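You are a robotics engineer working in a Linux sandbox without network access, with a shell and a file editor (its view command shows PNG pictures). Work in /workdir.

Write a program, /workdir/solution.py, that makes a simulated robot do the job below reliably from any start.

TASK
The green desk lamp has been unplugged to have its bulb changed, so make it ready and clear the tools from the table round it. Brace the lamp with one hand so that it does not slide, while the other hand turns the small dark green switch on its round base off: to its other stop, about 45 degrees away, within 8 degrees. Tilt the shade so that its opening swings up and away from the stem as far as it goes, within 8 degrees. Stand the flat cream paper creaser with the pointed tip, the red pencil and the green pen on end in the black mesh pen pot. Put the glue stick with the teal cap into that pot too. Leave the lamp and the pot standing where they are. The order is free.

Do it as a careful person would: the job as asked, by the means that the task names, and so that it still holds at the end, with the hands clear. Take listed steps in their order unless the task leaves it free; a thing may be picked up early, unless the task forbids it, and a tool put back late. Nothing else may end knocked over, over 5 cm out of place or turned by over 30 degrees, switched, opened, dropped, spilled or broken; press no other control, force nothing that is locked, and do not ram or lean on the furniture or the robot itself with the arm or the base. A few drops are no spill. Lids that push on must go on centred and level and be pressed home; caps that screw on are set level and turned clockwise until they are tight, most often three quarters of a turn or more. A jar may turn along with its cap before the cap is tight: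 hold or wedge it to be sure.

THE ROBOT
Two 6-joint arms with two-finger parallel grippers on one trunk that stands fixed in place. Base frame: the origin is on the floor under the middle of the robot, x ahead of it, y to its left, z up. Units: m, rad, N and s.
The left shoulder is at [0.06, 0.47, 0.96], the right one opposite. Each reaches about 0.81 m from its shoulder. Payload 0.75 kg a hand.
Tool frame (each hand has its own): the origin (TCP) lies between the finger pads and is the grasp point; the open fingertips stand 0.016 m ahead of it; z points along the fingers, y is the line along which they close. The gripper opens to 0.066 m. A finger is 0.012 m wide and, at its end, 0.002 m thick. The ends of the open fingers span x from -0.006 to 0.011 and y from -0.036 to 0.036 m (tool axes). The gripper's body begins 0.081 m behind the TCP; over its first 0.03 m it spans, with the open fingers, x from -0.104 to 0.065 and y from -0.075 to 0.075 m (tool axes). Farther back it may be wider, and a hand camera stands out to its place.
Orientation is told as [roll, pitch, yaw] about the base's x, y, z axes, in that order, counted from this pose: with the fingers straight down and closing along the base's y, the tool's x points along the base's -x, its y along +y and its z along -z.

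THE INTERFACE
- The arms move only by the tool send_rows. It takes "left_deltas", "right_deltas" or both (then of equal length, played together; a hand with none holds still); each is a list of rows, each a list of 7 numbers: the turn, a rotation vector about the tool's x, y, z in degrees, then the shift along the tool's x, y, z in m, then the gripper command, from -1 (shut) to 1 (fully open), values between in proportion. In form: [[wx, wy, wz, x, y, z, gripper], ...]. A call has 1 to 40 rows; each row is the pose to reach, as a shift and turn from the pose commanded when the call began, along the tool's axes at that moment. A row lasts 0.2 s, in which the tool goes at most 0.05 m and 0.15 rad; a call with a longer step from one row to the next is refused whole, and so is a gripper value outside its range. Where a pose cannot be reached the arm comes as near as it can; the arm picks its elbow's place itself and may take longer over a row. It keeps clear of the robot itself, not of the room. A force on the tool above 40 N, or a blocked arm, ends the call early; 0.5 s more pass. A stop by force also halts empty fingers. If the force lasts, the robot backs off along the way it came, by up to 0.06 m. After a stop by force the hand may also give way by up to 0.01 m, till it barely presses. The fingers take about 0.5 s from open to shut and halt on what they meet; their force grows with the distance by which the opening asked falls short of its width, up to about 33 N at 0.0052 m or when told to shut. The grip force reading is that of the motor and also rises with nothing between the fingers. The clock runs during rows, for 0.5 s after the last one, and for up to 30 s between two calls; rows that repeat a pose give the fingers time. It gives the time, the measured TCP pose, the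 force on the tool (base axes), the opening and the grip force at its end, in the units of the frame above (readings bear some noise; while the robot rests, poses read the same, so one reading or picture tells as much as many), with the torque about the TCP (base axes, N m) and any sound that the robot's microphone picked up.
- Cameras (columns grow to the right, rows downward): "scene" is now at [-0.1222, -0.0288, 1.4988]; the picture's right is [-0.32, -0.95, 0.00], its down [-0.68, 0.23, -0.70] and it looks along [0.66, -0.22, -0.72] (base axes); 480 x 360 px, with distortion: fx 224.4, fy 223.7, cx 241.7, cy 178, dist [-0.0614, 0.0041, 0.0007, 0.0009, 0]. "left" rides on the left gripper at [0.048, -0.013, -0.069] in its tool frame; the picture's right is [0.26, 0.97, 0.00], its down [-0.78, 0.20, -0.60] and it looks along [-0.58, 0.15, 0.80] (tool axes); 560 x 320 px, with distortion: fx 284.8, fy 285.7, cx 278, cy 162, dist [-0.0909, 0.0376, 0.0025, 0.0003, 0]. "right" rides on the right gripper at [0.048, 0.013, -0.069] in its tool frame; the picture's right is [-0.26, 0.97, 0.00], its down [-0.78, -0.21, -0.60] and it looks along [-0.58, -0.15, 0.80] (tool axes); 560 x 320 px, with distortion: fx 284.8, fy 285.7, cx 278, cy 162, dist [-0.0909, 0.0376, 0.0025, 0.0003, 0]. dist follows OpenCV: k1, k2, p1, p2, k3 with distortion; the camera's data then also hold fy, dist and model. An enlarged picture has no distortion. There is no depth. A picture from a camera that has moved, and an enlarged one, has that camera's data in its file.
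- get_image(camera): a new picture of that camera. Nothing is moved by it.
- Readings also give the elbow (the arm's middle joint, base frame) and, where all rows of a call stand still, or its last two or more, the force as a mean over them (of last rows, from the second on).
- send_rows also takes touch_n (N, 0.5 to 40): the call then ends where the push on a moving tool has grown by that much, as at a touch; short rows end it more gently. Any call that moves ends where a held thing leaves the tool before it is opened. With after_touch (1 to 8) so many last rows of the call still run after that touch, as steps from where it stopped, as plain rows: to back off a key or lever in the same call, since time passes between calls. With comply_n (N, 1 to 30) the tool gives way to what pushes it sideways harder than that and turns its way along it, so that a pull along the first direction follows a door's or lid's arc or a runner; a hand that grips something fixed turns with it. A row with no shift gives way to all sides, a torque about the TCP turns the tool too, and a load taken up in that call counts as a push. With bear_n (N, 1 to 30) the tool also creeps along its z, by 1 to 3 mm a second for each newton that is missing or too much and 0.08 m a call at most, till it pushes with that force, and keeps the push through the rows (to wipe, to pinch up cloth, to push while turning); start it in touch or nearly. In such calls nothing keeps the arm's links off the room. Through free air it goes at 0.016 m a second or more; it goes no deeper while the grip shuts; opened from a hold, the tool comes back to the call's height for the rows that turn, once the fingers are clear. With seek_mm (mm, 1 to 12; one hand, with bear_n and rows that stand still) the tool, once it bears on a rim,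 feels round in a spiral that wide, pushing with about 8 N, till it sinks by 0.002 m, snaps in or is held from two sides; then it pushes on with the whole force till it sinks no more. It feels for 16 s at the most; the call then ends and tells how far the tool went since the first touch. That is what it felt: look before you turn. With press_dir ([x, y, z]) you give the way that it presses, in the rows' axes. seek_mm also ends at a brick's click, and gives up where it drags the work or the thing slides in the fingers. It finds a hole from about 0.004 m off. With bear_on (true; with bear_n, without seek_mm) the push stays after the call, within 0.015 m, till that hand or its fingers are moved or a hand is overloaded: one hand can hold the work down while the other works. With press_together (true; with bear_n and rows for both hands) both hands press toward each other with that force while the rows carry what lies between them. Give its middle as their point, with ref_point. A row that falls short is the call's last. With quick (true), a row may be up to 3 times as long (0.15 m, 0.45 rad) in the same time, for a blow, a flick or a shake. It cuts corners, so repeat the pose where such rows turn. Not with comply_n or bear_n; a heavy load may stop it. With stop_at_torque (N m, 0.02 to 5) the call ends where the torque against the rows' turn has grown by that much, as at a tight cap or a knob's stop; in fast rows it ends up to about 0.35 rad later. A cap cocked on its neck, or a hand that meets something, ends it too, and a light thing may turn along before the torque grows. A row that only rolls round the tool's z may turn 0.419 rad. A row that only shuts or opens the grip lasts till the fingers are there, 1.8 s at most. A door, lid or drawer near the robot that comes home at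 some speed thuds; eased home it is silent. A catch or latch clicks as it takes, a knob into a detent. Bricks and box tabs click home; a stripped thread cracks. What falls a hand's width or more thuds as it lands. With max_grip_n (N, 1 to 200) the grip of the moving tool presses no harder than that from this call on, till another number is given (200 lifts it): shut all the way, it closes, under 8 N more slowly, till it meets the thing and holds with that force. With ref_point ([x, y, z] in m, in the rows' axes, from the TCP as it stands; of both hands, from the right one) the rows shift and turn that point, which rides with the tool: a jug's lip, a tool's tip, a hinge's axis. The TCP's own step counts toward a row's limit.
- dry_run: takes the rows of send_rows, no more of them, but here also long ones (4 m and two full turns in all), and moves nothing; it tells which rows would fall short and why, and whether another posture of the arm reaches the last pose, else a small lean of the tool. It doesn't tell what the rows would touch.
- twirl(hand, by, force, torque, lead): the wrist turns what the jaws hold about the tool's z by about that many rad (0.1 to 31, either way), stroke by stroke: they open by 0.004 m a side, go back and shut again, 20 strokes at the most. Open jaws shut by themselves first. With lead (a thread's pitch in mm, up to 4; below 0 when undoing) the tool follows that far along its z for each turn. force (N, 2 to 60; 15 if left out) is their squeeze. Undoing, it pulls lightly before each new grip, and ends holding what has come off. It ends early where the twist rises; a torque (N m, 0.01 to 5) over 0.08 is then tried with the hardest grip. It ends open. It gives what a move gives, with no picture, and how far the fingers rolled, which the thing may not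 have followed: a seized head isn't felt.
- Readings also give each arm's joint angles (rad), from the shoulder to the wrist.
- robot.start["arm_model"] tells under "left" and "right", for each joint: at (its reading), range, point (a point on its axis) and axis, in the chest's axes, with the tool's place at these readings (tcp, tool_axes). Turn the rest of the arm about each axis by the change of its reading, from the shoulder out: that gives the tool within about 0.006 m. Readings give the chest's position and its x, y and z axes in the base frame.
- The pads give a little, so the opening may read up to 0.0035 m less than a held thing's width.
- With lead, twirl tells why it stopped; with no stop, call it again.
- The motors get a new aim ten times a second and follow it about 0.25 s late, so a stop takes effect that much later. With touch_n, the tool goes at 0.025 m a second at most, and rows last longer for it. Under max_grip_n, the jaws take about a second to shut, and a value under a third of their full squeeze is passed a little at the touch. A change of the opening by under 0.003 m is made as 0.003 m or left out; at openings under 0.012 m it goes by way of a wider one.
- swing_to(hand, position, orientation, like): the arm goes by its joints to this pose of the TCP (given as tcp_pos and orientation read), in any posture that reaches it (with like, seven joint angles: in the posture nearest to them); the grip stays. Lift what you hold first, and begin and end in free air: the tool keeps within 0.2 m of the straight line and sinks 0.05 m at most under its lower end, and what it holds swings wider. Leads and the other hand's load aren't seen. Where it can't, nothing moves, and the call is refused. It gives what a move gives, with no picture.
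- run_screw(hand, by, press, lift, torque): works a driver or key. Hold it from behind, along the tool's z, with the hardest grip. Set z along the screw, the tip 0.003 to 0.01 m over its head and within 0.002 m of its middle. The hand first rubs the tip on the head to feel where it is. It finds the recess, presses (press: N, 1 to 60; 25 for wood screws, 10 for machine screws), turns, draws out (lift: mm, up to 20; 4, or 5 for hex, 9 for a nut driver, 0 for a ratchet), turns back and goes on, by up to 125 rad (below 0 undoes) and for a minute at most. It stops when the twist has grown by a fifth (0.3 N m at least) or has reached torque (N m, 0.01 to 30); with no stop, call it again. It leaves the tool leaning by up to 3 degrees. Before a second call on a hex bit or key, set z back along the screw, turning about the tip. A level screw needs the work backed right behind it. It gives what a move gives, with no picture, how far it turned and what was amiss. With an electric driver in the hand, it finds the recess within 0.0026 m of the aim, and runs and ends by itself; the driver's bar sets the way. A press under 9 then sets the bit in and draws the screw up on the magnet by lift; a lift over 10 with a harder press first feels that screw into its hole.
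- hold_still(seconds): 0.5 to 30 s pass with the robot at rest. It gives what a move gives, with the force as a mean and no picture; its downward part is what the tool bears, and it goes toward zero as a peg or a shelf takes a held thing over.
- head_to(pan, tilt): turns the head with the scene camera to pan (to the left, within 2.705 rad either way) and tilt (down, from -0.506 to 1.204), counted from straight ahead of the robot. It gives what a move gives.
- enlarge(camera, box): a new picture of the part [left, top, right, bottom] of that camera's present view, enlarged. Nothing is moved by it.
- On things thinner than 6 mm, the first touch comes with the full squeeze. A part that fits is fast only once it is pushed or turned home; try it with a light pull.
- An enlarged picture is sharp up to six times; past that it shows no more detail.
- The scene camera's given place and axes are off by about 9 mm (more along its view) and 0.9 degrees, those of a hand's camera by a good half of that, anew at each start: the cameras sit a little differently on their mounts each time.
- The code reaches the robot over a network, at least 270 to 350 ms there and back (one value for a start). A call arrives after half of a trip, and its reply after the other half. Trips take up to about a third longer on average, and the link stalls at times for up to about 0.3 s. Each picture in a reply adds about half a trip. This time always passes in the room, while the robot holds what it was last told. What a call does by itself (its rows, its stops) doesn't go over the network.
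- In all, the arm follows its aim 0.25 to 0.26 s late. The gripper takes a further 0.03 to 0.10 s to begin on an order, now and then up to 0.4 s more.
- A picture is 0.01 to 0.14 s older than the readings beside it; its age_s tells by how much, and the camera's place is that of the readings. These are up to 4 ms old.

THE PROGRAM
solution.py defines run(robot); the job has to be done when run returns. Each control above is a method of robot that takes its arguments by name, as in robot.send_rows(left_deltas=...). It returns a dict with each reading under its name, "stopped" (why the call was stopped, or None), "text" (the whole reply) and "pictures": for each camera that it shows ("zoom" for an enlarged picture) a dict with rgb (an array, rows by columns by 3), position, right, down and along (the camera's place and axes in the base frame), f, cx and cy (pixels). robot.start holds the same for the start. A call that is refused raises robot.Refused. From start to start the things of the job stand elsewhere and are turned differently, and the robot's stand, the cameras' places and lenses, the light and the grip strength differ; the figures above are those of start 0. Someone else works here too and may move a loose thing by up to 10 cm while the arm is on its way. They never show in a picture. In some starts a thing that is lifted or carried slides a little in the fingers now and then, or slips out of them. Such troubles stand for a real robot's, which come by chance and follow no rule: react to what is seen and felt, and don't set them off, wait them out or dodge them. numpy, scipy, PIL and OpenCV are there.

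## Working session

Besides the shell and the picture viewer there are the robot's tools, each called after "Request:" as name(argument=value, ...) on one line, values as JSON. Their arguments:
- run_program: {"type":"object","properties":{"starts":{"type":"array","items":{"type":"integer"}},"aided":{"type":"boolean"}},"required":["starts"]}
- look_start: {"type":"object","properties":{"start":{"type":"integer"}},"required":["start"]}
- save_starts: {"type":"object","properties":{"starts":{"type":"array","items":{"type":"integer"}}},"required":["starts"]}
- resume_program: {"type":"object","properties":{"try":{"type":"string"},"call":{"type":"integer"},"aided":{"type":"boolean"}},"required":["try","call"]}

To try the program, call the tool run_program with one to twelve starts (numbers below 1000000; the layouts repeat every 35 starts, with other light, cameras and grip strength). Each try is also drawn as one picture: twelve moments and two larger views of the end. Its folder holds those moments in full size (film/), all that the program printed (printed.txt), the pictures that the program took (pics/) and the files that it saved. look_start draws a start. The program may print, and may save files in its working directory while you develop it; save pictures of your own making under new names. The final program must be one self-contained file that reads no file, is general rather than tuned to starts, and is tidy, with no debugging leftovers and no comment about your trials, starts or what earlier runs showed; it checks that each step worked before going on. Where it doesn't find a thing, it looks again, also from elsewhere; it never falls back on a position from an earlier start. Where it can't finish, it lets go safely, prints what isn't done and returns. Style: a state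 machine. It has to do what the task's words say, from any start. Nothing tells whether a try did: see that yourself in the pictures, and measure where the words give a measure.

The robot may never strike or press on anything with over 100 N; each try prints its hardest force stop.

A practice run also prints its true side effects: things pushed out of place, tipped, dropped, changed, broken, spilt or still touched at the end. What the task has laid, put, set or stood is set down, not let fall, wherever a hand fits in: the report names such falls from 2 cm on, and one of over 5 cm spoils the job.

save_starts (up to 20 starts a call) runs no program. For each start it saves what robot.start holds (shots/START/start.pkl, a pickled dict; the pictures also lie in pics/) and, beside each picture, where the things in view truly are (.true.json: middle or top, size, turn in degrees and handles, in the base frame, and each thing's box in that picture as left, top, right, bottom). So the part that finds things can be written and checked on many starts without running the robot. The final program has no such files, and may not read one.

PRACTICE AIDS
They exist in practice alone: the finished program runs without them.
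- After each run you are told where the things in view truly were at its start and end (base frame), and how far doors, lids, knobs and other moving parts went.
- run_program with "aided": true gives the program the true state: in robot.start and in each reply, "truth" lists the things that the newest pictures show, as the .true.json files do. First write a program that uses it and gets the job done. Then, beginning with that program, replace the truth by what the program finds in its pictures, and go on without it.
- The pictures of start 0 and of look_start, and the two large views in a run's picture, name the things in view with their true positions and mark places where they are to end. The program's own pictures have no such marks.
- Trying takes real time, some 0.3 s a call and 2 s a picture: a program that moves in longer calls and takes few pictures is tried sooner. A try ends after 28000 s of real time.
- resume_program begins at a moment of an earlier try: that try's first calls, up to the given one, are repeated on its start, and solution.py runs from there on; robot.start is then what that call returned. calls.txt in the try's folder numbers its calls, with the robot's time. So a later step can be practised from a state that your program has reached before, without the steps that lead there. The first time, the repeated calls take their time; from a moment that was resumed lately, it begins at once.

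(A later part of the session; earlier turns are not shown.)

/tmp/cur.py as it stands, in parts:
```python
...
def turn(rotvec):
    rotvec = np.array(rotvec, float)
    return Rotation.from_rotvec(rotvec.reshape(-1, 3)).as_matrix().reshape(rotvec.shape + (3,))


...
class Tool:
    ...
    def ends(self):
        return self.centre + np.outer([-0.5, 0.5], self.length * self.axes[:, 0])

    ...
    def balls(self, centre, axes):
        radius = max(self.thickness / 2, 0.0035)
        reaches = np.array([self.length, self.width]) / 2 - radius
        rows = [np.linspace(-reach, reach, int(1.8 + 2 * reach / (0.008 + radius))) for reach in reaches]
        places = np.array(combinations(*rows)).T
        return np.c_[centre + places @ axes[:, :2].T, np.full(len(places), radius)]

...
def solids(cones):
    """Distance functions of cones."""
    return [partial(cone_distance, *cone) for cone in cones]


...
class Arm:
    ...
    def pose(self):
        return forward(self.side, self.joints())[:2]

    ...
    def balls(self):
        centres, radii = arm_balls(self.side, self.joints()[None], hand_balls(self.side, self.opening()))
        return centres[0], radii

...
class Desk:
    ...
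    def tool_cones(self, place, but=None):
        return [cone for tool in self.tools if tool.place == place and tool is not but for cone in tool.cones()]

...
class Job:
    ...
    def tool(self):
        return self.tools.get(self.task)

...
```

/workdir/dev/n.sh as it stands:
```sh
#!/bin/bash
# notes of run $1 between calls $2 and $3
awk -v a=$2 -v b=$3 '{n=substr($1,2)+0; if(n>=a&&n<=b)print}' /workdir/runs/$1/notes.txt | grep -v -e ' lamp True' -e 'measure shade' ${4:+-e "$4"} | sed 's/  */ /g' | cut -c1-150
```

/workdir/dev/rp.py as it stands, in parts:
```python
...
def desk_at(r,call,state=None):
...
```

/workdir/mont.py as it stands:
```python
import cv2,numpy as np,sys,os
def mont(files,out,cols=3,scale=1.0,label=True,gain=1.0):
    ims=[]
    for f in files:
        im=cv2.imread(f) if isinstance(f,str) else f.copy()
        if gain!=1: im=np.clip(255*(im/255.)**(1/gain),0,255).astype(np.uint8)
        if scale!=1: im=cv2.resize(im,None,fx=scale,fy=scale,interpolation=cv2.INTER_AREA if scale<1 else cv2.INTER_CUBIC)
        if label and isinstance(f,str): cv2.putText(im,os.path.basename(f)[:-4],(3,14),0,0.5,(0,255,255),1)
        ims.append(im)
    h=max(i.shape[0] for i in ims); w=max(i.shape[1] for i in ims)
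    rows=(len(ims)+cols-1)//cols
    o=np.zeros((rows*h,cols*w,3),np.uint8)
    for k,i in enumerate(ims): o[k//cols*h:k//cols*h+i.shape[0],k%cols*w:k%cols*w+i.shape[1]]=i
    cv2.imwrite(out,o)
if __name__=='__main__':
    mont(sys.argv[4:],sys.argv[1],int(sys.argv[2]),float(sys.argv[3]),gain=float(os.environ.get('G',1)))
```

```bash
cd /workdir && dev/n.sh 033_start271 295 322; sed -n 295,322p runs/033_start271/calls.txt | cut -c1-200; cat runs/033_start271/printed.txt | tail -30; cat dev/rp.py; cat dev/rec.py; diff runs/033_start271/solution.py /tmp/cur.py | tail -60
```

```text
#295 pot True [530,37,750] [0.259 1. ] T[531,43,799] y-18 t0
#296 table glue stick c0.48 s2.00 [539,18,798] [0. 0. 1.] T[541,26,802] y-32 t0
#296 inpot glue stick c0.54 s2.00 [539,20,802] [-0. -0.01 1. ] T[541,26,802] y-32 t0
#296 table pen c0.31 s1.19 [678,55,755] [1. 0. 0.] T[536,52,813] y175 t83
#296 inpot pen c0.48 s2.00 [537,45,813] [-0.56 0.05 -0.83] T[536,52,813] y175 t83
#296 table paper creaser c0.36 s1.45 [625,79,752] [-0.87 -0.49 0. ] T[521,58,828] y-103 t59
#296 inpot paper creaser c0.47 s2.00 [519,51,827] [-0.12 -0.5 -0.86] T[521,58,828] y-103 t59
#296 table pencil c0.98 s1.00 [389,247,754] [-0.13 0.99 0. ] T[388,251,754] y98 t0
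#296 == choose paper creaser t864 cpu148 mb389
#296 == reach pencil t864 cpu148 mb389
#296 grasp l az-83 t30 3.41 [52,0,43]
#297 l open 0.03 0.03
#298 l [375,341,813] miss [-1,0,0] F3 n2
#299 look 1 True [1,-1,1]
#300 near pencil c0.99 s1.65 [388,247,754] [-0.13 0.99 0. ] [0,-1,0] T[388,251,754] y98 t0
#300 == take pencil t883 cpu152 mb389
#301 l [378,316,773] miss [-1,-1,-1] F8 n9
#302 l [380,317,773] miss [1,1,0] F3 n2
#303 l [381,314,767] miss [2,2,5] F19 n9
#304 l [381,314,767] miss [0,0,0] F6 n9
#305 l open 0.00 0.01
#305 lift [0,0,60]
#306 l [382,314,828] miss [0,0,0] F6 n9
#307 look 1 True [0,0,1]
#308 grip pencil c0.96 s1.18 [391,248,816] [-0.12 0.99 -0.01] [0,0,-2,-1,0,-1,-2,0] T[392,251,814] y97 t25
#308 == aim pencil t902 cpu153 mb389
#308 insert l az-63 t52 1.42 [0,25,9] [ 0.138 -0.08 0.987]
#310 l [564,52,1028] miss [2,2,-1] F7 n5
#311 look 1 False [0,0,0]
#312 grip pencil c0.85 s1.24 [561,46,961] [ 0.13 -0.08 0.99] [0,0,-2,-1,0,-2,-1,-2] T[564,52,957] y-30 t82
#312 pot True [530,36,750] [0.271 1. ] T[531,43,799] y-18 t0
#312 == enter pencil t917 cpu157 mb389
#313 !! the left arm was stopped: out of reach
#313 == recover pencil t922 cpu157 mb389
#314 == aim pencil t923 cpu157 mb389
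#314 insert l az-13 t51 1.25 [0,25,9] [ 0.138 -0.08 0.987]
#315 l [557,42,1027] miss [-1,-1,-2] F4 n5
#316 look 1 False [0,0,0]
#317 grip pencil c0.86 s0.85 [547,47,962] [ 0.35 -0.13 0.93] [0,0,-2,12,0,0,0,0] T[552,54,959] y-23 t73
#317 pot False [530,36,750] [-0.011 1. ] T[540,90,789] y0 t91
#317 !! the pot is not to be seen
#317 == recover pencil t930 cpu160 mb389
#318 == aim pencil t935 cpu160 mb389
#318 insert l az-14 t63 1.57 [0,25,9] [ 0.138 -0.08 0.987]
#319 l [553,41,1031] miss [-1,-2,2] F17 n5
#320 look 1 False [0,0,0]
#321 grip pencil c0.72 s0.65 [559,42,967] [ 0.14 -0.09 0.99] [3,0,-1,1,0,0,0,-1] T[564,48,962] y-38 t85
#321 pot False [530,36,750] [-0.01 1. ] T[540,90,789] y0 t91
#321 !! the pot is not to be seen
#321 == recover pencil t939 cpu163 mb389
#322 == put_down pencil t943 cpu163 mb389
295 865.9 s enlarge
296 867.9 s enlarge
297 876.9 s send_rows
298 883.4 s send_rows
299 883.8 s get_image
300 884.9 s enlarge
301 889.0 s send_rows
302 890.9 s send_rows
303 894.0 s send_rows
304 896.0 s send_rows
305 897.9 s send_rows
306 902.0 s send_rows
307 902.4 s get_image
308 903.5 s enlarge
309 915.6 s send_rows
310 916.8 s send_rows
311 917.1 s get_image
312 917.9 s enlarge
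313 921.5 s send_rows
314 923.3 s hold_still
315 929.9 s send_rows
316 930.3 s get_image
317 931.1 s enlarge
318 934.6 s hold_still
319 939.0 s send_rows
320 939.4 s get_image
321 940.1 s enlarge
322 943.3 s hold_still
Setback in take: the right arm was stopped: out of reach.
Setback in push: the right arm was stopped: out of reach.
Setback in take: the right arm was stopped: out of reach.
Setback in take: the left arm was stopped: stopped in row 6 (left hand): the held thing left the tool; the commanded pose is now the measured one.
Setback in enter: the left arm was stopped: out of reach.
Setback in aim: the pot is not to be seen.
Setback in aim: the pot is not to be seen.
Setback in review: the pot is not to be seen.
Setback in review: the pot is not to be seen.
Setback in review: the pot is not to be seen.
Not done: the glue stick is not in the pot; the pen is not in the pot; the paper creaser is not in the pot; the pencil is not in the pot.
from snap import *
def desk_at(r,call,state=None):
    D,cal=load(r); s=[s for s in D['desk'] if s['call']==call and (state is None or s['state']==state)][-1]
    rig=Rig(SimpleNamespace(start=D['start'])); cal.state,cal.play=D['log'][call-1]['cal']; rig.calibration=cal; rig.state=D['log'][call-1]['state']; rig.overview=D['overview']
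    d=Desk(rig); d.lamp.place=np.r_[s['lamp'][0],0,0][:5]; d.lamp.angles=s['lamp'][1]; d.pot.centre=s['pot']; d.footholds=s['footholds']
    for t,v in zip(d.tools,s['tools']): t.put(*v)
    rig.table=d.table=TableMap([cal.scene_view(D['overview'])]); d.table.wood=cv2.imdecode(s['table'][1],0)>0
    C=Clutter.__new__(Clutter); C.low=np.r_[TableMap.LOW,TABLE+.005]; C.taken=np.zeros((140,230,34),bool); C.taken[tuple(D['clutter'].T)]=True; C.distances=distance_transform_edt(~C.taken)*.005; d.clutter=C
    return D,d,s


# ---- development recorder
import pickle, time, resource
LOG, TRUTH, NOTES, SNAP, DESK = [], {}, [], [], []
def note(*a):
    s = ' '.join(np.array2string(x, precision=3, suppress_small=True) if isinstance(x, np.ndarray) else (f'{x:.2f}' if isinstance(x, float) else str(x)) for x in a)
    NOTES.append('#%d ' % len(LOG) + s)
def mm(v): return str(np.round(np.array(v) * 1000).astype(int).tolist()).replace(' ', '')
def tru(name):
    t = TRUTH.get(name.replace('paper creaser', 'bone folder').replace('switch', 'lamp switch').replace('shade', 'lamp shade'), {})
    return t['now'] if 'now' in t else f"T{mm(t['centre'])} y{t['yaw']:.0f} t{t['tilt']}" if t else ''
def wrapm(cls, name, after):
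    f = getattr(cls, name)
    def g(self, *a, **k):
        r = f(self, *a, **k); after(self, r, *a, **k); return r
    g.__name__ = name; setattr(cls, name, g)
_call = Rig.call
def _logged(self, control, **kw):
    r = _call(self, control, **kw)
    for t in r.get('truth', []): TRUTH[t['name']] = t
    keep = dict(r)
    if 'pictures' in keep: keep['pictures'] = {c: dict(p, rgb=cv2.imencode('.png', p['rgb'])[1]) for c, p in keep['pictures'].items()}
    LOG.append(dict(control=control, kw=kw, reply=keep, state={k: v for k, v in self.state.items() if k not in ('pictures', 'text', 'truth')},
                    cal=(self.calibration.state.copy(), {k: v.copy() for k, v in self.calibration.play.items()})))
    for p in r.get('pictures', {}).values(): p['call'] = len(LOG)
    if r.get('stopped'): note('STOPPED', r['stopped'])
    return r
Rig.call = _logged
_reg = Calibration.register
def _register(self, side, q, *a):
    b = forward(side, q + self.joint_errors(side, q))[0]; ok = _reg(self, side, q, *a)
    note('  look', side, ok, mm(forward(side, q + self.joint_errors(side, q))[0] - b)); return ok
Calibration.register = _register
wrapm(Arm, 'follow', lambda s, r, w, *a, **k: note('   ', s.name[0], mm(s.pose()[0]), 'miss', mm(s.pose()[0] - forward(s.side, np.array(w)[-1])[0]), 'F%.0f' % length(s.rig.state[s.name + '_ft_force']), 'n%d' % len(w)))
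wrapm(Arm, 'set_opening', lambda s, r, o: note('   ', s.name[0], 'open', round(o, 3), s.opening()))
def vs(views): return [(v.picture.get('call'), v.position, v.axes, cv2.imencode('.png', v.clear)[1], None if 'call' in v.picture else dict(v.picture, rgb=cv2.imencode('.jpg', v.rgb)[1])) for v in views]
def seen(kind):
    def f(s, r, views, *a):
        if kind == 'grip': views, a = [views, a[0]], a[1:]
        if hasattr(r, 'centre'):
            note(' ', kind, s.name, 'c%.2f s%.2f' % (r.clarity, r.seen), mm(r.centre), r.axes[:, 0].round(2), mm(r.values * [1, 1, 1, .0573, .0573, 1, 1, 1]) if kind == 'grip' else mm(r.values * [1, 1, .0573]) if kind == 'near' else '', tru(s.name))
            SNAP.append(dict(call=len(LOG), kind=kind, name=s.name, views=vs(views), found=vars(r), args=[getattr(x, 'centre', x) for x in a]))
    return f
for n, k in (('sight_on_table', 'table'), ('sight_nearby', 'near'), ('sight_in_grip', 'grip'), ('sight_in_pot', 'inpot')): wrapm(Tool, n, seen(k))
def _pot(s, r, views, *a):
    note('  pot', r, mm(s.centre), np.array(evidence(views, s.OUTLINE, s.centre, np.eye(3))), tru('pen pot'))
    SNAP.append(dict(call=len(LOG), kind='pot', name='pot', views=vs(views), found=dict(centre=s.centre, axes=np.eye(3))))
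wrapm(Pot, 'find', _pot)
def _meas(s, r, part, views):
    note('  measure', part, r, float(np.degrees(s.angles[part])), tru(part))
    SNAP.append(dict(call=len(LOG), kind='part', name=part, views=vs(views), found=dict(zip(('centre', 'axes'), s.part_frame(part))), place=s.place))
wrapm(Lamp, 'measure', _meas)
wrapm(Lamp, 'track', lambda s, r, v: note('  lamp', r, mm(s.place[:2]), float(np.degrees(s.place[2]) + 90), np.degrees(s.place[3:]).round(1), tru('green desk lamp')))
wrapm(Lamp, 'offset', lambda s, r, *a: note('  offset', mm(r)))
def att(a, q):
    z = forward(a.side, q)[1][:, 2]; return f"{a.name[0]} az{np.degrees(bearing(z)):.0f} t{np.degrees(np.arccos(np.clip(-z[2], -1, 1))):.0f}"
wrapm(Desk, 'plan_grasp', lambda s, r, t: note('  grasp', att(r.arm, r.q[2]), r.merit, 'relay' * bool(r.takers), mm(r.grip[0])))
wrapm(Desk, 'plan_lift', lambda s, r, *a: note('  lift', mm(r[0])))
wrapm(Desk, 'plan_braced_push', lambda s, r, p: note('  push', att(r.push.arm, r.push.q[2]), r.push.merit, r.push.offsets, 'brace', att(r.brace.arm, r.brace.q[2]), r.brace.merit, mm(r.brace.tcps[-1])))
wrapm(Desk, 'gentlest_insert', lambda s, r, arm, *a, **k: k and r and note('  insert', att(arm, r[0].q[3]), r[0].merit, mm(r[0].feet - s.pot.centre), r[0].upward))
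wrapm(Job, 'lower', lambda s, r, tcp: note('  foot', mm(r), 'dev', mm(r - (s.plan.feet + tcp - s.plan.tcps[3] - s.pot.centre)), 'gap', mm(s.desk.mouth_gap(s.tool, s.plan.feet[None], s.plan.upward[None], (s.plan.axes @ s.grasp.grip[1][:, 1])[None]))))
def _state(name):
    f = getattr(Job, name)
    def g(self):
        note('==', name, self.task, 't%.0f' % self.rig.state['clock'], 'cpu%.0f' % time.process_time(), 'mb%d' % (resource.getrusage(0).ru_maxrss >> 10))
        DESK.append(dict(call=len(LOG), state=name, task=self.task, lamp=(self.lamp.place.copy(), dict(self.lamp.angles)), pot=self.pot.centre.copy(),
                         tools=[(t.place, t.centre.copy(), t.axes.copy()) for t in self.desk.tools], joints=[a.joints() for a in self.arms], openings=[a.opening() for a in self.arms],
                         grasp=self.grasp and (self.grasp.arm.name, self.grasp.grip), footholds=self.desk.footholds,
                         table=self.desk.table and (self.desk.table.position, cv2.imencode('.png', self.desk.table.wood.astype(np.uint8))[1])))
        open('notes.txt', 'w').write('\n'.join(NOTES) + '\n')
        try: return f(self)
        except Trouble as e: note('!!', e); raise
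    g.__name__ = name; setattr(Job, name, g)
for n in 'calibrate review choose search brace push check_part reach take aim enter insert release check_pot put_down recover give_up report'.split(): _state(n)
def run(robot):
    job = Job(robot)
    try: job.run()
    finally:
        open('notes.txt', 'w').write('\n'.join(NOTES) + '\n')
        pickle.dump(dict(log=LOG, snap=SNAP, desk=DESK, start=robot.start, cal=job.rig.calibration.__dict__, truth=TRUTH, overview=job.rig.overview,
                         clutter=job.desk.clutter and np.argwhere(job.desk.clutter.taken)), open('log.pkl', 'wb'))
<         if kind == 'grip': views, a = [views, a[0]], a[1:]
<         if hasattr(r, 'centre'):
<             note(' ', kind, s.name, 'c%.2f s%.2f' % (r.clarity, r.seen), mm(r.centre), r.axes[:, 0].round(2), mm(r.values * [1, 1, 1, .0573, .0573, 1, 1, 1]) if kind == 'grip' else mm(r.values * [1, 1, .0573]) if kind == 'near' else '', tru(s.name))
<             SNAP.append(dict(call=len(LOG), kind=kind, name=s.name, views=vs(views), found=vars(r), args=[getattr(x, 'centre', x) for x in a]))
<     return f
< for n, k in (('sight_on_table', 'table'), ('sight_nearby', 'near'), ('sight_in_grip', 'grip'), ('sight_in_pot', 'inpot')): wrapm(Tool, n, seen(k))
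< def _pot(s, r, views, *a):
<     note('  pot', r, mm(s.centre), np.array(evidence(views, s.OUTLINE, s.centre, np.eye(3))), tru('pen pot'))
<     SNAP.append(dict(call=len(LOG), kind='pot', name='pot', views=vs(views), found=dict(centre=s.centre, axes=np.eye(3))))
< wrapm(Pot, 'find', _pot)
< def _meas(s, r, part, views):
<     note('  measure', part, r, float(np.degrees(s.angles[part])), tru(part))
<     SNAP.append(dict(call=len(LOG), kind='part', name=part, views=vs(views), found=dict(zip(('centre', 'axes'), s.part_frame(part))), place=s.place))
< wrapm(Lamp, 'measure', _meas)
< wrapm(Lamp, 'track', lambda s, r, v: note('  lamp', r, mm(s.place[:2]), float(np.degrees(s.place[2]) + 90), np.degrees(s.place[3:]).round(1), tru('green desk lamp')))
< wrapm(Lamp, 'offset', lambda s, r, *a: note('  offset', mm(r)))
< def att(a, q):
<     z = forward(a.side, q)[1][:, 2]; return f"{a.name[0]} az{np.degrees(bearing(z)):.0f} t{np.degrees(np.arccos(np.clip(-z[2], -1, 1))):.0f}"
< wrapm(Desk, 'plan_grasp', lambda s, r, t: note('  grasp', att(r.arm, r.q[2]), r.merit, 'relay' * bool(r.takers), mm(r.grip[0])))
< wrapm(Desk, 'plan_lift', lambda s, r, *a: note('  lift', mm(r[0])))
< wrapm(Desk, 'plan_braced_push', lambda s, r, p: note('  push', att(r.push.arm, r.push.q[2]), r.push.merit, r.push.offsets, 'brace', att(r.brace.arm, r.brace.q[2]), r.brace.merit, mm(r.brace.tcps[-1])))
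< wrapm(Desk, 'gentlest_insert', lambda s, r, arm, *a, **k: k and r and note('  insert', att(arm, r[0].q[3]), r[0].merit, mm(r[0].feet - s.pot.centre), r[0].upward))
< wrapm(Job, 'lower', lambda s, r, tcp: note('  foot', mm(r), 'dev', mm(r - (s.plan.feet + tcp - s.plan.tcps[3] - s.pot.centre)), 'gap', mm(s.desk.mouth_gap(s.tool, s.plan.feet[None], s.plan.upward[None], (s.plan.axes @ s.grasp.grip[1][:, 1])[None]))))
< def _state(name):
<     f = getattr(Job, name)
<     def g(self):
<         note('==', name, self.task, 't%.0f' % self.rig.state['clock'], 'cpu%.0f' % time.process_time(), 'mb%d' % (resource.getrusage(0).ru_maxrss >> 10))
<         DESK.append(dict(call=len(LOG), state=name, task=self.task, lamp=(self.lamp.place.copy(), dict(self.lamp.angles)), pot=self.pot.centre.copy(),
<                          tools=[(t.place, t.centre.copy(), t.axes.copy()) for t in self.desk.tools], joints=[a.joints() for a in self.arms], openings=[a.opening() for a in self.arms],
<                          grasp=self.grasp and (self.grasp.arm.name, self.grasp.grip), footholds=self.desk.footholds,
<                          table=self.desk.table and (self.desk.table.position, cv2.imencode('.png', self.desk.table.wood.astype(np.uint8))[1])))
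<         open('notes.txt', 'w').write('\n'.join(NOTES) + '\n')
<         try: return f(self)
<         except Trouble as e: note('!!', e); raise
<     g.__name__ = name; setattr(Job, name, g)
< for n in 'calibrate review choose search brace push check_part reach take aim enter insert release check_pot put_down recover give_up report'.split(): _state(n)
< def run(robot):
<     job = Job(robot)
<     try: job.run()
<     finally:
<         open('notes.txt', 'w').write('\n'.join(NOTES) + '\n')
<         pickle.dump(dict(log=LOG, snap=SNAP, desk=DESK, start=robot.start, cal=job.rig.calibration.__dict__, truth=TRUTH, overview=job.rig.overview,
<                          clutter=job.desk.clutter and np.argwhere(job.desk.clutter.taken)), open('log.pkl', 'wb'))
< 
< FAKED, ARMED = set(), [0]
< _call2 = Rig.call
< def _fake(self, control, **kw):
<     r = _call2(self, control, **kw)
<     if control == 'send_rows' and ARMED[0]:
<         ARMED[0] -= 1
<         if not ARMED[0]: r = dict(r, text=r['text'] + ' out of reach')
<     return r
< Rig.call = _fake
< def _arm(name, tasks, n):
<     f = getattr(Job, name)
<     def g(self):
<         if self.task in tasks and (name, self.task) not in FAKED: FAKED.add((name, self.task)); ARMED[0] = n
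<         return f(self)
<     g.__name__ = name; setattr(Job, name, g)
< _arm('take', ('pen', 'glue stick'), 1); _arm('enter', ('pencil',), 1); _arm('push', ('switch',), 3)
```

```bash
cd /workdir && cat dev/snap.py; cat dev/common.py | head -40; grep -n "class Pot" -A60 src/30_things.py
```

```text
from off import *
def pic(D,call):
    p=list(D['log'][call-1]['reply']['pictures'].values())[0]; return dict(p,rgb=cv2.imdecode(p['rgb'],1))
def views(D,s):
    return [View(pic(D,c) if c else dict(p,rgb=cv2.imdecode(p['rgb'],1)),pos,ax,cv2.imdecode(cl,0)) for c,pos,ax,cl,p in s['views']]
def truth_at(D,call,name):
    name=name.replace('paper creaser','bone folder').replace('pot','pen pot')
    for e in D['log'][call-1:max(call-4,0):-1]:
        for t in e['reply'].get('truth',[]):
            if t['name']==name: return t
TOOLS={t.name:t for t in the_tools()}
def outline_of(s): return Pot.OUTLINE if s['kind']=='pot' else Lamp.OUTLINES[s['name']] if s['kind']=='part' else TOOLS[s['name']].outline
def tile(v,outline,c,a,size=.13,out=320,more=None):
    im=(255*(v.rgb[...,::-1]/255.)**.6).astype(np.uint8); im[v.clear==0]=im[v.clear==0]*[1,.8,.8]+[0,0,0]
    im=draw(v,outline,c,a,im)
    if more: im=draw(v,outline,*more,im,col=(255,255,0))
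    if v.size[0]==560: return cv2.resize(im,(out,out*320//560),interpolation=cv2.INTER_AREA)
    return crop(im,v,c,size,out)
def show(items,size=.13,cols=4,out=320):
    ims=[]
    for r,call,kind,*name in items:
        D,cal=load(r); s=[s for s in D['snap'] if s['call']==call and s['kind']==kind and (not name or s['name']==name[0])][0]
        V=views(D,s); V=[v for k,v in enumerate(V) if k==0 or s['views'][k][0]!=s['views'][k-1][0]]
        for v in V[:2]:
            im=tile(v,outline_of(s),s['found']['centre'],s['found']['axes'],size,out); cv2.putText(im,f"{r[9:]} #{call}",(3,14),0,.5,(0,255,255),1); ims.append(im)
    mont(ims,'/workdir/v/a.png',cols)
def rough_lamp(c):
    c=np.array(c); return [(at_height(c,TABLE),at_height(c,0.80),0.09,0.09),(at_height(c,TABLE),at_height(c,1.0),0.04,0.05),(at_height(c,0.97),at_height(c,1.135),0.125,0.09)]
def tcones(T):
    C=rough_lamp(T['green desk lamp']['centre'])
    p=np.array(T['pen pot']['centre']); C.append((at_height(p,TABLE),at_height(p,.85),.04,.04))
    if 'glue stick' in T: p=np.array(T['glue stick']['centre']); C.append((at_height(p,TABLE),at_height(p,.85),.013,.013))
    return C
def space(rig,arm,cones,opening=0.066,free=0):
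    o=[a for a in rig.arms.values() if a is not arm][0]
    c,r=arm_balls(o.side,o.joints()[None],np.r_[finger_balls(o.opening()),body_balls(o.side)])
    return Space(arm.side,np.r_[finger_balls(opening),body_balls(arm.side)],cones,(c[0],r),free)
def calibrate(rig,cones):
    for arm in rig.arms.values():
        if travel(arm.joints(),HOME)>0.03: arm.follow([arm.joints(),HOME])
    rig.map_table()
    for arm in rig.arms.values():
        pics=[]
        for k,(x,y,z,tilt,roll) in enumerate([(0.36,0.33,0.95,-10,0),(0.38,0.28,0.94,20,70),(0.36,0.25,0.94,25,-60)]):
            p=np.array([x,y*arm.side,z]); R=leaning(bearing(p-shoulder(arm.side)),np.radians(tilt),np.radians(roll)*arm.side)
            q,room=inverse(arm.side,p,R); sp=space(rig,arm,cones)
            if room<0 or sp.clearance(q)<0.02: note('skip',room,sp.clearance(q)); continue
            arm.follow(sp.route(arm.joints(),q),0.3)
            if k==0: rig.calibration.fit_fingertips(arm.side,[rig.picture(arm.name)])
            before=arm.pose()[0]; t=time.process_time()
            v,ok=rig.hand_look(arm,rough=k==0)
            note(arm.name,k,ok,'jump',(arm.pose()[0]-before)*1000,time.process_time()-t)
        arm.follow(space(rig,arm,cones).route(arm.joints(),HOME),0.3)
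        rig.restitch()
249:class Pot:
250-    RADIUS, MOUTH, HEIGHT, FLOOR = 0.04, 0.0365, 0.098, 0.004
251-    OUTLINE = np.r_[circle(2, 39, GREY, 8, 36), circle(96, 40, GREY, 1.5, 24), circle(96, 36.5, GREY, 1.5, 24, -1),
252-                    flanks(0 * UP, 96 * UP, 39, GREY, 8)]
253-
254-    def __init__(self):
255-        self.centre, self.found, self.lost = np.zeros(3), False, False
256-
257-    def cones(self):
258-        return [(self.centre, self.centre + self.HEIGHT * UP, self.RADIUS, self.RADIUS)]
259-
260-    def hidden(self, view):
261-        return evidence([view], self.OUTLINE, self.centre, np.eye(3))[1] < 0.6
262-
263-    def wall_distance(self, points):
264-        offset = points - self.centre
265-        return np.hypot(length(offset[..., :2]) - self.RADIUS + 0.002,
266-                        np.maximum(offset[..., 2] - self.HEIGHT + 0.002, 0)) - 0.002
267-
268-    @staticmethod
269-    def roundness(views, xy):
270-        """How well edges follow the foot and the rim of a pot at each of these places."""
271-        batches = [on_table(xy[k:k + 2000])[:, None] for k in range(0, len(xy), 2000)]
272-        loops = [ring(z * UP, 0.0385, 36) for z in (0.002, 0.096)]
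273-        return sum(np.concatenate([np.nansum(view.edges_along(centres + loop), 1) for centres in batches])
274-                   for view in views for loop in loops) / 72
275-
276-    def find(self, views, anywhere=False):
277-        """Look for the pot near where it was, or else all over the table. Tells whether it was found."""
278-        nearby = self.found and not anywhere
279-        around, extent = (self.centre[:2], [0.13, 0.13]) if nearby else (np.array([0.48, 0.0]), [0.3, 0.5])
280-        trials = around + np.array(combinations(*[np.arange(-half, half, 0.004) for half in extent])).T
281-        best = sight(views, self.OUTLINE, lambda xy: (on_table(xy), about_z(0 * xy[:, 0])), trials, [0.002] * 2,
282-                     lambda xy: 0.15 * nearby * ramp(length(xy - around), 0.005, 0.03) - self.roundness(views, xy))
283-        stayed = nearby and length(best.centre - self.centre) < 0.02
284-        needed = 0.45 if stayed else 0.62
285-        if best.seen < 0.5 or best.clarity + self.roundness(views, best.values[None])[0] / best.seen < needed:
286-            return False
287-        if best.seen > 0.7 or not stayed:
288-            self.centre = best.centre
289-        self.found = True
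290-        return True
291-
292-
293-class Tool:
294-    """A thing for the pot: a rod along its own x, with its width along y.
295-
296-    Its place is "table", "hand", "pot", or None while that is not known.
297-    """
298-
299-    def __init__(self, name, size, holds, colour, colour_at, outline, stands=False):
300-        """Sizes in mm. It can be gripped at the holds along it; its main colour is centred on colour_at."""
301-        self.name, self.outline, self.stands = name, outline, stands
302-        self.colour, self.colour_at = colour, colour_at / 1000
303-        (self.length, self.width, self.thickness), self.holds = np.array(size) / 1000, np.array(holds) / 1000
304-        self.place, self.centre, self.axes = None, np.zeros(3), about_y(-np.pi / 2) if stands else np.eye(3)
305-        # A view of the table in which the tool's own place is hidden, so that all its likenesses are other things.
306-        self.background = None
307-
308-    def put(self, place, centre, axes):
309-        self.place, self.centre, self.axes = place, centre, axes
```

```bash
cd /workdir && grep -n "class Tool" -A175 src/30_things.py
```

```text
293:class Tool:
294-    """A thing for the pot: a rod along its own x, with its width along y.
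295-
296-    Its place is "table", "hand", "pot", or None while that is not known.
297-    """
298-
299-    def __init__(self, name, size, holds, colour, colour_at, outline, stands=False):
300-        """Sizes in mm. It can be gripped at the holds along it; its main colour is centred on colour_at."""
301-        self.name, self.outline, self.stands = name, outline, stands
302-        self.colour, self.colour_at = colour, colour_at / 1000
303-        (self.length, self.width, self.thickness), self.holds = np.array(size) / 1000, np.array(holds) / 1000
304-        self.place, self.centre, self.axes = None, np.zeros(3), about_y(-np.pi / 2) if stands else np.eye(3)
305-        # A view of the table in which the tool's own place is hidden, so that all its likenesses are other things.
306-        self.background = None
307-
308-    def put(self, place, centre, axes):
309-        self.place, self.centre, self.axes = place, centre, axes
310-
311-    def ends(self):
312-        return self.centre + np.outer([-0.5, 0.5], self.length * self.axes[:, 0])
313-
314-    def end(self, way):
315-        """Its upper end (way 1) or its lower one (way -1)."""
316-        return max(self.ends(), key=lambda end: way * end[2])
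317-
318-    def upright(self):
319-        return self.axes[2, 0] > 0.7
320-
321-    def cones(self):
322-        return [(*self.ends(), self.width / 2, self.width / 2)]
323-
324-    def balls(self, centre, axes):
325-        radius = max(self.thickness / 2, 0.0035)
326-        reaches = np.array([self.length, self.width]) / 2 - radius
327-        rows = [np.linspace(-reach, reach, int(1.8 + 2 * reach / (0.008 + radius))) for reach in reaches]
328-        places = np.array(combinations(*rows)).T
329-        return np.c_[centre + places @ axes[:, :2].T, np.full(len(places), radius)]
330-
331-    def resting(self, trials, upright):
332-        """Poses on the table for rows of x, y and yaw."""
333-        if upright:
334-            return on_table(trials, self.length / 2), about_z(trials[:, 2]) @ about_y(-np.pi / 2)
335-        return on_table(trials, self.thickness / 2), about_z(trials[:, 2])
336-
337-    def sight_on_table(self, views):
338-        """The likeliest pose on the table, wherever the views show its colour and the background doesn't.
339-
340-        From one side a thing that stands looks like one that lies along the line of sight,
341-        so the posture that it last had counts for more.
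342-        """
343-        found, background = [SimpleNamespace(clarity=0, seen=0, weight=0)], self.background
344-        for upright in (False, True)[:1 + self.stands]:
345-            height = self.length / 2 + self.colour_at if upright else self.thickness / 2
346-            marks = np.concatenate([spots(view, self.colour, TABLE + height) for view in views])
347-            marks = marks[np.all((marks[:, :2] > TableMap.LOW) & (marks[:, :2] < TableMap.HIGH), 1)]
348-            if background and len(marks):
349-                marks = marks[~(background.colour_at(marks[:, None], self.colour)[:, 0] > 0.25)]
350-            if len(marks):
351-                yaws = [0.0] if upright else np.arange(0, 2 * np.pi, 0.09)
352-                index, yaw = combinations(np.arange(0, len(marks), 1 + len(marks) // 1500), yaws)
353-                trials = np.c_[(marks[index] - (not upright) * self.colour_at * heading(yaw))[:, :2], yaw]
354-                best = sight(views, self.outline, partial(self.resting, upright=upright), trials,
355-                             [0.003, 0.003, 0.04], count=6)
356-                if background:
357-                    best.clarity -= max(0, np.prod(evidence([background], self.outline, best.centre, best.axes)))
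358-                best.clarity *= 1.15 if upright else 1
359-                best.weight = 1.2 if upright == self.upright() else 1
360-                found.append(best)
361-        return max(found, key=lambda one: one.clarity * one.seen * one.weight)
362-
363-    def sight_nearby(self, views):
364-        """The likeliest pose on the table close to the present one."""
365-        upright, spreads = self.upright(), np.array([0.006, 0.006, 0.05])
366-        start = np.r_[self.centre[:2], bearing(self.axes[:, 1]) - np.pi / 2]
367-        return sight(views, self.outline, lambda steps: self.resting(start + steps * [1, 1, not upright], upright),
368-                     scatter(spreads, 1500), spreads / 3, lambda steps: 0.005 * length(steps / spreads) ** 2)
369-
370-    def sight_in_grip(self, scene, hand, tcp, axes, grip):
371-        """The likeliest pose in the fingers, where it may have slid or swivelled from its last pose in the grip.
372-
373-        A pose scores by the length of edge that it explains. Trials hold three shifts and two turns
374-        in the grip, and by how much the whole hand seems shifted to the scene camera.
375-        """
376-        spreads = np.array([0.01, 0.002, 0.004, 0.2, 0.02, 0.003, 0.003, 0.003])
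377-        frame = np.array([grip[1][:, 0], [0, 1, 0], np.cross(grip[1][:, 0], [0, 1, 0])])
378-        lengthwise = np.abs(self.outline[:, 6]) < 0.5
379-
380-        def poses(steps):
381-            swivel = turn(steps[:, 3:5] @ frame[1:])
382-            centres = PADS + np.einsum("nij,nj->ni", swivel, grip[0] - PADS + steps[:, :3] @ frame)
383-            return tcp + centres @ axes.T, axes @ swivel @ grip[1]
384-
385-        def explained(view, centres, tool_axes, reach, usual_distance, least):
386-            rays = centres[:, None] + self.outline[:, :3] @ np.swapaxes(tool_axes, 1, 2) - view.position
387-            slant = np.where(lengthwise, length(np.cross(unit(rays), tool_axes[:, None, :, 0])), 1)
388-            weight = slant * usual_distance / np.maximum(length(rays), 0.05)
389-            drops = contrast(view, self.outline, centres, tool_axes, reach)
390-            return np.nansum((drops - least) * weight, 1) / len(self.outline)
391-
392-        def score(steps, reach):
393-            centres, tool_axes = poses(steps)
394-            cost = np.log1p((steps[:, :4] / spreads[:4] * [3, 1, 1, 3]) ** 2).sum(1)
395-            cost += length(steps[:, 4:] / spreads[4:]) ** 2 / 2
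396-            return (explained(scene, centres + steps[:, 5:], tool_axes, reach, length(tcp - scene.position), 0.05)
397-                    + explained(hand, centres, tool_axes, 0.6 * reach, 0.07, 0.3) - 0.015 * cost)
398-
399-        trials = np.r_[scatter(spreads / 3, 1000), scatter(spreads * [1.5, 0.5, 1, 1.5, 0.5, 0.5, 0.5, 0.5], 5000)]
400-        fine = np.array([0.002, 0.001, 0.0015, 0.03, 0.01, 0.002, 0.002, 0.002])
401-        still, moved = climb(score, 0 * fine, fine / [2, 1, 1, 3, 1, 1, 1, 1]), search(score, trials, fine)
402-        gain = np.diff(score(np.array([still, moved]), 0.002))[0]
403-        return sighting([scene, hand], self.outline, poses, moved if gain > (0.07 if self.stands else 0.045) else still)
404-
405-    def sight_in_pot(self, views, pot):
406-        """The likeliest pose in the pot, either end up: by where its foot is and where it passes the rim's level."""
407-        room, rng = Pot.RADIUS - 0.002 - self.thickness / 2, np.random.default_rng(0)
408-
409-        def poses(trials, way):
410-            along = unit(np.c_[trials[:, 2:4] - trials[:, :2], np.full(len(trials), Pot.HEIGHT - Pot.FLOOR)])
411-            across = unit(np.cross(along, heading(trials[:, 4])))
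412-            foot = pot.centre + np.c_[trials[:, :2], np.full(len(trials), Pot.FLOOR)]
413-            return foot + along * self.length / 2, np.stack([way * along, across, way * np.cross(along, across)], -1)
414-
415-        def cost(trials):
416-            return 20 * np.maximum(length(trials[:, :4].reshape(-1, 2, 2)) - room, 0).sum(1)
417-
418-        places = room * rng.uniform(size=(6000, 2, 1)) ** 0.3 * heading(rng.uniform(0, 2 * np.pi, (6000, 2)))[..., :2]
419-        trials = np.c_[places.reshape(-1, 4), rng.uniform(0, np.pi, len(places))]
420-        found = [sight(views, self.outline, partial(poses, way=way), trials, [0.004, 0.004, 0.002, 0.002, 0.4], cost, 3)
421-                 for way in (1, -1)]
422-        return max(found, key=lambda one: one.clarity * one.seen)
423-
424-
425-def the_tools():
426-    """The four things for the pot, with their outlines."""
427-    cap_spokes = ring(0, 1, 12)[:, [2, 0, 1]]
428-    glue = np.r_[flanks((-46, 0, 0), (6, 0, 0), 12, WHITE, 6), flanks((10, 0, 0), (46, 0, 0), 12.3, TEAL, 7),
429-                 outline_rows(12 * cap_spokes + (45, 0, 0), TEAL, 10, outward=cap_spokes)]
430-    pen = np.r_[band(-62, 20, 5, PEN_GREEN, 10), band(20, 55, 4.8, BLACK, 4)]
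431-    blade = np.array([(x, y * np.interp(x, [52, 85], [11, 1]), 0) for x in np.arange(-80, 81, 10) for y in (-1, 1)])
432-    creaser = np.r_[outline_rows(blade, WHITE, np.abs(blade[:, 1]), outward=np.sign(blade) * [0, 1, 0]),
433-                    outline_rows([(-85, y, 0) for y in (-6, -2, 2, 6)], WHITE, 10, outward=(-1, 0, 0))]
434-    pencil = np.r_[band(-63, 71, 3.7, RED, 14), band(-76, -64, 3.7, WHITE, 1)]
435-    return [Tool("glue stick", (97, 25, 25), (-41, -35, 35, 41), TEAL, 29, glue, stands=True),
436-            Tool("pen", (142, 10.4, 10), (-48, -38, 36, 46), PEN_GREEN, -21, pen),
437-            Tool("paper creaser", (170, 22, 5), (-60, -45, 42), WHITE, -15, creaser),
438-            Tool("pencil", (172, 7.6, 7.4), (-56, -42, 42, 58), RED, 4, pencil)]
439-
440-
441-def grown(cones, margin):
442-    return [(a - margin * unit(b - a), b + margin * unit(b - a), r + margin, s + margin) for a, b, r, s in cones]
443-
444-
445-def cone_corners(start, end, start_radius, end_radius):
446-    """Points whose hull is a cone."""
447-    along = unit(end - start)
448-    across = unit(np.cross(along, [0.3, 0.9, 0.01]))
449-    spokes = turn(np.outer(np.linspace(0, 2 * np.pi, 16, endpoint=False), along)) @ across
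450-    return np.r_[start + start_radius * spokes, end + end_radius * spokes]
451-
452-
453-class Clutter:
454-    """The room taken by the pale things on the table (cord, plug, bottles), carved out of several pictures."""
455-
456-    CELL, HEIGHT, LOOP_HEIGHT, LOOP_REACH, SPECK = 0.005, 0.17, 0.11, 0.21, 15
457-
458-    def __init__(self, views, known_cones, lamp):
459-        self.low = np.r_[TableMap.LOW, TABLE + self.CELL]
460-        axes = [np.arange(low, high, self.CELL)
461-                for low, high in zip(self.low, np.r_[TableMap.HIGH, TABLE + self.HEIGHT])]
462-        points = np.stack(np.meshgrid(*axes, indexing="ij"), -1)
463-        votes = np.array([self.vote(view, points.reshape(len(points), -1, 3), known_cones, 0.08 if k else 0.3)
464-                          for k, view in enumerate(views)])
465-        votes = votes.reshape(-1, *points.shape[:-1])
466-        possible, count = (votes >= 0).all(0), votes.sum(0)
467-        standing = np.logical_and.accumulate(possible & (count >= 2), 2)
468-        loop = (length((points - lamp)[..., :2]) < self.LOOP_REACH) & (points[..., 2] < TABLE + self.LOOP_HEIGHT)
```

```bash
cd /workdir/dev && cat off.py | head -30; cat > u1.py <<'E'
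from rp import *
D,d,s=desk_at('033_start271',314)
arm=d.rig.arms[s['grasp'][0]]; grip=s['grasp'][1]; tool=[t for t in d.tools if t.name=='pencil'][0]
for t in d.tools: print(t.name,t.place,(t.ends()*1000).round())
print('pot',d.pot.centre)
e=D['log'][314]; rows=np.array(e['kw']['left_deltas']); print(e['control'],len(rows),e['reply']['text'][:300])
tcp,ax=arm.pose()
print('start',tcp, 'foot', tool.balls(tcp+ax@grip[0],ax@grip[1])[[0,-1],:3])
for r in rows:
    p=tcp+ax@r[3:6]; A=ax@turn(np.radians(r[:3]))
    B=tool.balls(p+A@grip[0],A@grip[1]); foot=B[np.argmin(B[:,2]),:3]
    gaps=[(f(B[:,:3])-B[:,3]).min() for f in [d.pot.wall_distance]+solids(d.tool_cones('pot',tool))]
    print((1000*(foot-d.pot.centre)).round(), (1000*np.array(gaps)).round())
E
python u1.py
```

```text
import sys,glob,pickle,time; sys.path.insert(0,'/workdir')
from mont import mont
exec('\n'.join(open(f).read() for f in sorted(glob.glob('/workdir/src/[1-9]*.py'))))
np.set_printoptions(precision=3,suppress=True,linewidth=200)
def load(run):
    D=pickle.load(open(f'/workdir/runs/{run}/log.pkl','rb'))
    cal=Calibration(); cal.__dict__.update(D['cal']); return D,cal
def rq(e,h): return np.delete(np.array(e['state'][h+'_joint angles']),2)
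def hand_pics(D):
    for k,e in enumerate(D['log']):
        if e['control']=='get_image' and e['kw']['camera'] in SIDES: h=e['kw']['camera']; yield k,e,h,e['reply']['pictures'][h]
def recal(run,verbose=True):
    """replay calibration offline"""
    D,old=load(run); cal=Calibration(); cal.mount=old.mount
    T=TableMap([cal.scene_view(t) for t in D['tiles']]); done=set(); V=[]; prev=None; msg=[]
    for k,e,h,p in hand_pics(D):
        s=SIDES[h]; q=rq(e,h)
        if s not in done: cal.fit_fingertips(s,[p]); done.add(s)
        if prev is not None and np.abs(q-prev).max()<1e-3: continue
        prev=q
        clear=View(p,*cal.camera_in_tool(s)).hide(finger_solids(e['state'][h+'_opening'])).clear
        b=forward(s,q+cal.joint_errors(s,q))[0]
        ok=cal.register(s,q,p,clear,T,D['overview']); a=forward(s,q+cal.joint_errors(s,q))[0]
        msg.append(f"{h[0]}:{length(a-b)*1000:.1f}" if ok else h[0]+':FAIL'); V.append((s,q,p,clear,cal.play[s].copy(),ok))
    if verbose: print(run,' '.join(msg))
    return D,cal,[View(p,*cal.hand_pose(s,q,None,pl),c) for s,q,p,c,pl,ok in V]
def cached():
    C=pickle.load(open('/workdir/dev/recal.pkl','rb'))
    for r,(c,V) in C.items():
        D,cal=load(r); cal.__dict__.update(c)
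glue stick pot [[539.  20. 754.]
 [539.  19. 851.]]
pen pot [[577.  41. 872.]
 [497.  48. 754.]]
paper creaser pot [[529.  94. 899.]
 [509.   8. 754.]]
pencil hand [[400. 162. 754.]
 [377. 332. 754.]]
pot [0.53  0.036 0.75 ]
send_rows 21 clock: 929.9
left_tcp_pos: [0.5603, 0.0448, 1.0281]
left_orientation: [0.087, -0.902, -0.319]
left_ft_force: [0.0, -0.3, -3.6]
left_torque: [-0.13, -0.22, -0.18]
left_opening: 0.0053
left_grasp_force: 33.0
left_joint angles: [0.848, 0.627, 0.0, 0.998, -0.677, 0.845, 0.852]
left_elbow: [0.208, 0.302,
start [0.562 0.05  1.021] foot [[0.548 0.052 0.872]
 [0.57  0.039 1.035]]
[ 17.  19. 120.] [21. 27. 18. 15.]
[ 14.  28. 100.] [ 2. 29. 17.  7.]
[11. 42. 88.] [-0. 40. 27.  7.]
[10. 60. 78.] [14. 54. 40. 11.]
[11. 81. 67.] [31. 70. 51. 18.]
[ 13. 105.  57.] [49. 88. 64. 29.]
[ 13. 110.  53.] [52. 90. 65. 33.]
[  8. 111.  46.] [49. 87. 61. 32.]
[  5. 110.  40.] [45. 83. 57. 32.]
[  9. 105.  42.] [42. 80. 54. 31.]
[20. 95. 67.] [44. 82. 57. 29.]
[30. 85. 93.] [44. 83. 59. 29.]
[ 43.  69. 120.] [44. 79. 53. 33.]
[ 53.  55. 146.] [57. 81. 48. 39.]
[ 44.  38. 152.] [53. 69. 37. 34.]
[ 31.  26. 148.] [46. 55. 28. 29.]
[ 25.  16. 148.] [47. 50. 27. 31.]
[ 23.  13. 149.] [48. 48. 28. 32.]
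[ 23.  13. 149.] [48. 48. 28. 32.]
[ 23.  13. 149.] [48. 48. 28. 32.]
[ 23.  13. 140.] [40. 41. 22. 29.]
```

```bash
cd /workdir && ls runs | sed 's/_start.*//' | sort | uniq -c | tr '\n' ' '; echo; ls runs/*/log.pkl | sed 's/runs.//; s/_start.*//' | sort | uniq -c | tr '\n' ' '; echo; cat runs/032_start275/printed.txt; echo ---; cat runs/033_start275/printed.txt; echo ---; cat runs/031_start275/printed.txt; nproc; free -g | head -2; df -h /workdir | tail -1
```

```text
      1 003       1 004       2 005       3 006       6 007       1 008       1 009       3 010       3 011       8 012       1 013      12 014       7 015       9 016       6 017       9 018       4 019       9 020       9 021      11 022      12 023       1 024       6 025      12 026      12 027      11 028       1 029       2 030      12 031       1 032       2 033 
      1 004       2 005       3 006       6 007       1 008       1 009       3 010       3 011       8 012       7 014       7 015       9 016       6 017       4 019       9 020       9 021      11 022       6 025       1 029       2 030       2 033 
clock: 468.7
left_tcp_pos: [0.304, 0.4739, 1.1651]
left_orientation: [0.036, -0.019, 0.011]
left_ft_force: [0.8, 0.0, 0.7]
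left_torque: [0.02, 0.01, -0.04]
left_opening: 0.0
left_grasp_force: 25.6
left_joint angles: [0.014, -0.333, 0.0, 1.559, -0.038, 1.899, 0.01]
left_elbow: [0.0179, 0.4711, 1.2629]
right_tcp_pos: [0.2541, 0.0693, 0.7682]
right_orientation: [-0.084, -0.249, 1.56]
right_ft_force: [-7.9, -15.2, 5.1]
right_torque: [-0.41, 0.05, 0.01]
right_opening: 0.0314
right_grasp_force: 0.0
right_joint angles: [1.225, 0.843, 0.0, 1.264, 0.003, 0.771, -0.328]
right_elbow: [0.1489, -0.222, 1.1149]
right hand out of reach, approached as far as the arm can: row 4 (row 4: the arm would meet the robot's body; short by 0.003 m and 0.0 rad)
right joints allow a turn about the tool's z of: [2.618, -0.175]
chest position: [-0.0002, -0.0001, 0.96]
chest axes: [[1.0, 0.0, 0.0], [0.0, 1.0, 0.0], [0.0, 0.0, 1.0]]
head pan, tilt: [0.002, 0.852]
[0, 0, 0.01] right hand would fall short: row 1 (row 1: the arm would meet the robot's body; short by 0.01 m and 0.0 rad; no clear posture reaches the last pose from here; it does with the tool turned by [0.0, 0.244, 0.07] rad about the base axes)
[0, 0, 0.02] right hand would fall short: row 1 (row 1: the arm would meet the robot's body; short by 0.019 m and 0.0 rad; no clear posture reaches the last pose from here; it does with the tool turned by [0.0, 0.244, 0.07] rad about the base axes)
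[0.01, 0, 0] right hand would fall short: row 1 (row 1: the arm would meet the robot's body; short by 0.01 m and 0.0 rad; no clear posture reaches the last pose from here; it does with the tool turned by [-0.262, 0.017, -0.017] rad about the base axes)
[-0.01, 0, 0] every row is in reach
[0, 0.01, 0] right hand would fall short: row 1 (row 1: the arm would meet the robot's body; short by 0.01 m and 0.0 rad; no clear posture reaches the last pose from here; it does with the tool turned by [0.0, 0.244, 0.07] rad about the base axes)
[0, -0.01, 0] every row is in reach
---
Setback in take: the left arm was stopped: out of reach.
Setback in push: the right arm was stopped: out of reach.
Setback in take: the left arm was stopped: out of reach.
Setback in reach: the pencil is not where it was.
Setback in enter: the left arm was stopped: out of reach.
The job is done.
---
Setback in take: the right arm was stopped: out of reach.
Setback in take: the right arm was stopped: out of reach.
Setback in take: the right arm was stopped: out of reach.
The job is done.
2
               total        used        free      shared  buff/cache   available
Mem:               3           0           3           0           0           3
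/dev/vda        252G   12G   70G  14% /
```

```bash
cd /workdir && grep -n "def wrist_room" -B2 -A22 src/10_geometry.py; grep -n "clearance" src/*.py; grep -h -e '== ' -e '!!' -e 'grasp ' runs/032_start275/notes.txt | cut -c1-120 | sed -n 1,80p
```

```text
129-
130-
131:def wrist_room(side, q):
132-    """How far the wrist is from where the arm can't be steered: over the shoulder, or at full stretch."""
133-    tcp, axes, _, _ = forward(side, q)
134-    wrist = tcp - HAND * axes[..., 2] - shoulder(side)
135-    return np.minimum(length(wrist[..., :2]) - 0.07, WRIST_REACH + 0.04 - length(wrist))
136-
137-
138-def joint_loads(side, q):
139-    """Rough torque of the arm's weight on joints 2 to 5."""
140-    tcp, axes, elbow, forearm = forward(side, q)
141-    wrist = tcp - HAND * axes[:, 2]
142-    pitch = heading(np.pi / 2 - side * q[0])
143-    weights = [(6.5, tcp - 0.1 * axes[:, 2]), (7.5, 0.4 * elbow + 0.6 * wrist), (8.0, (shoulder(side) + elbow) / 2)]
144-    joints = [(shoulder(side), pitch, 3), (elbow, pitch, 2), (wrist, -side * forearm[:, 2], 1),
145-              (wrist, forearm[:, 1], 1)]
146-    return np.array([sum(np.cross(axis, at - point)[2] * -weight for weight, at in weights[:count])
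147-                     for point, axis, count in joints])
src/40_planning.py:96:    def clearance(self, q):
src/40_planning.py:121:        at_ends = self.clearance(ends)
src/40_planning.py:126:            return np.all(self.clearance(q) > np.minimum(margin, needed))
src/40_planning.py:200:        gap[alive] = np.minimum(gap[alive], space.clearance(q[alive, k]))grep: runs/032_start275/notes.txt: No such file or directory
```

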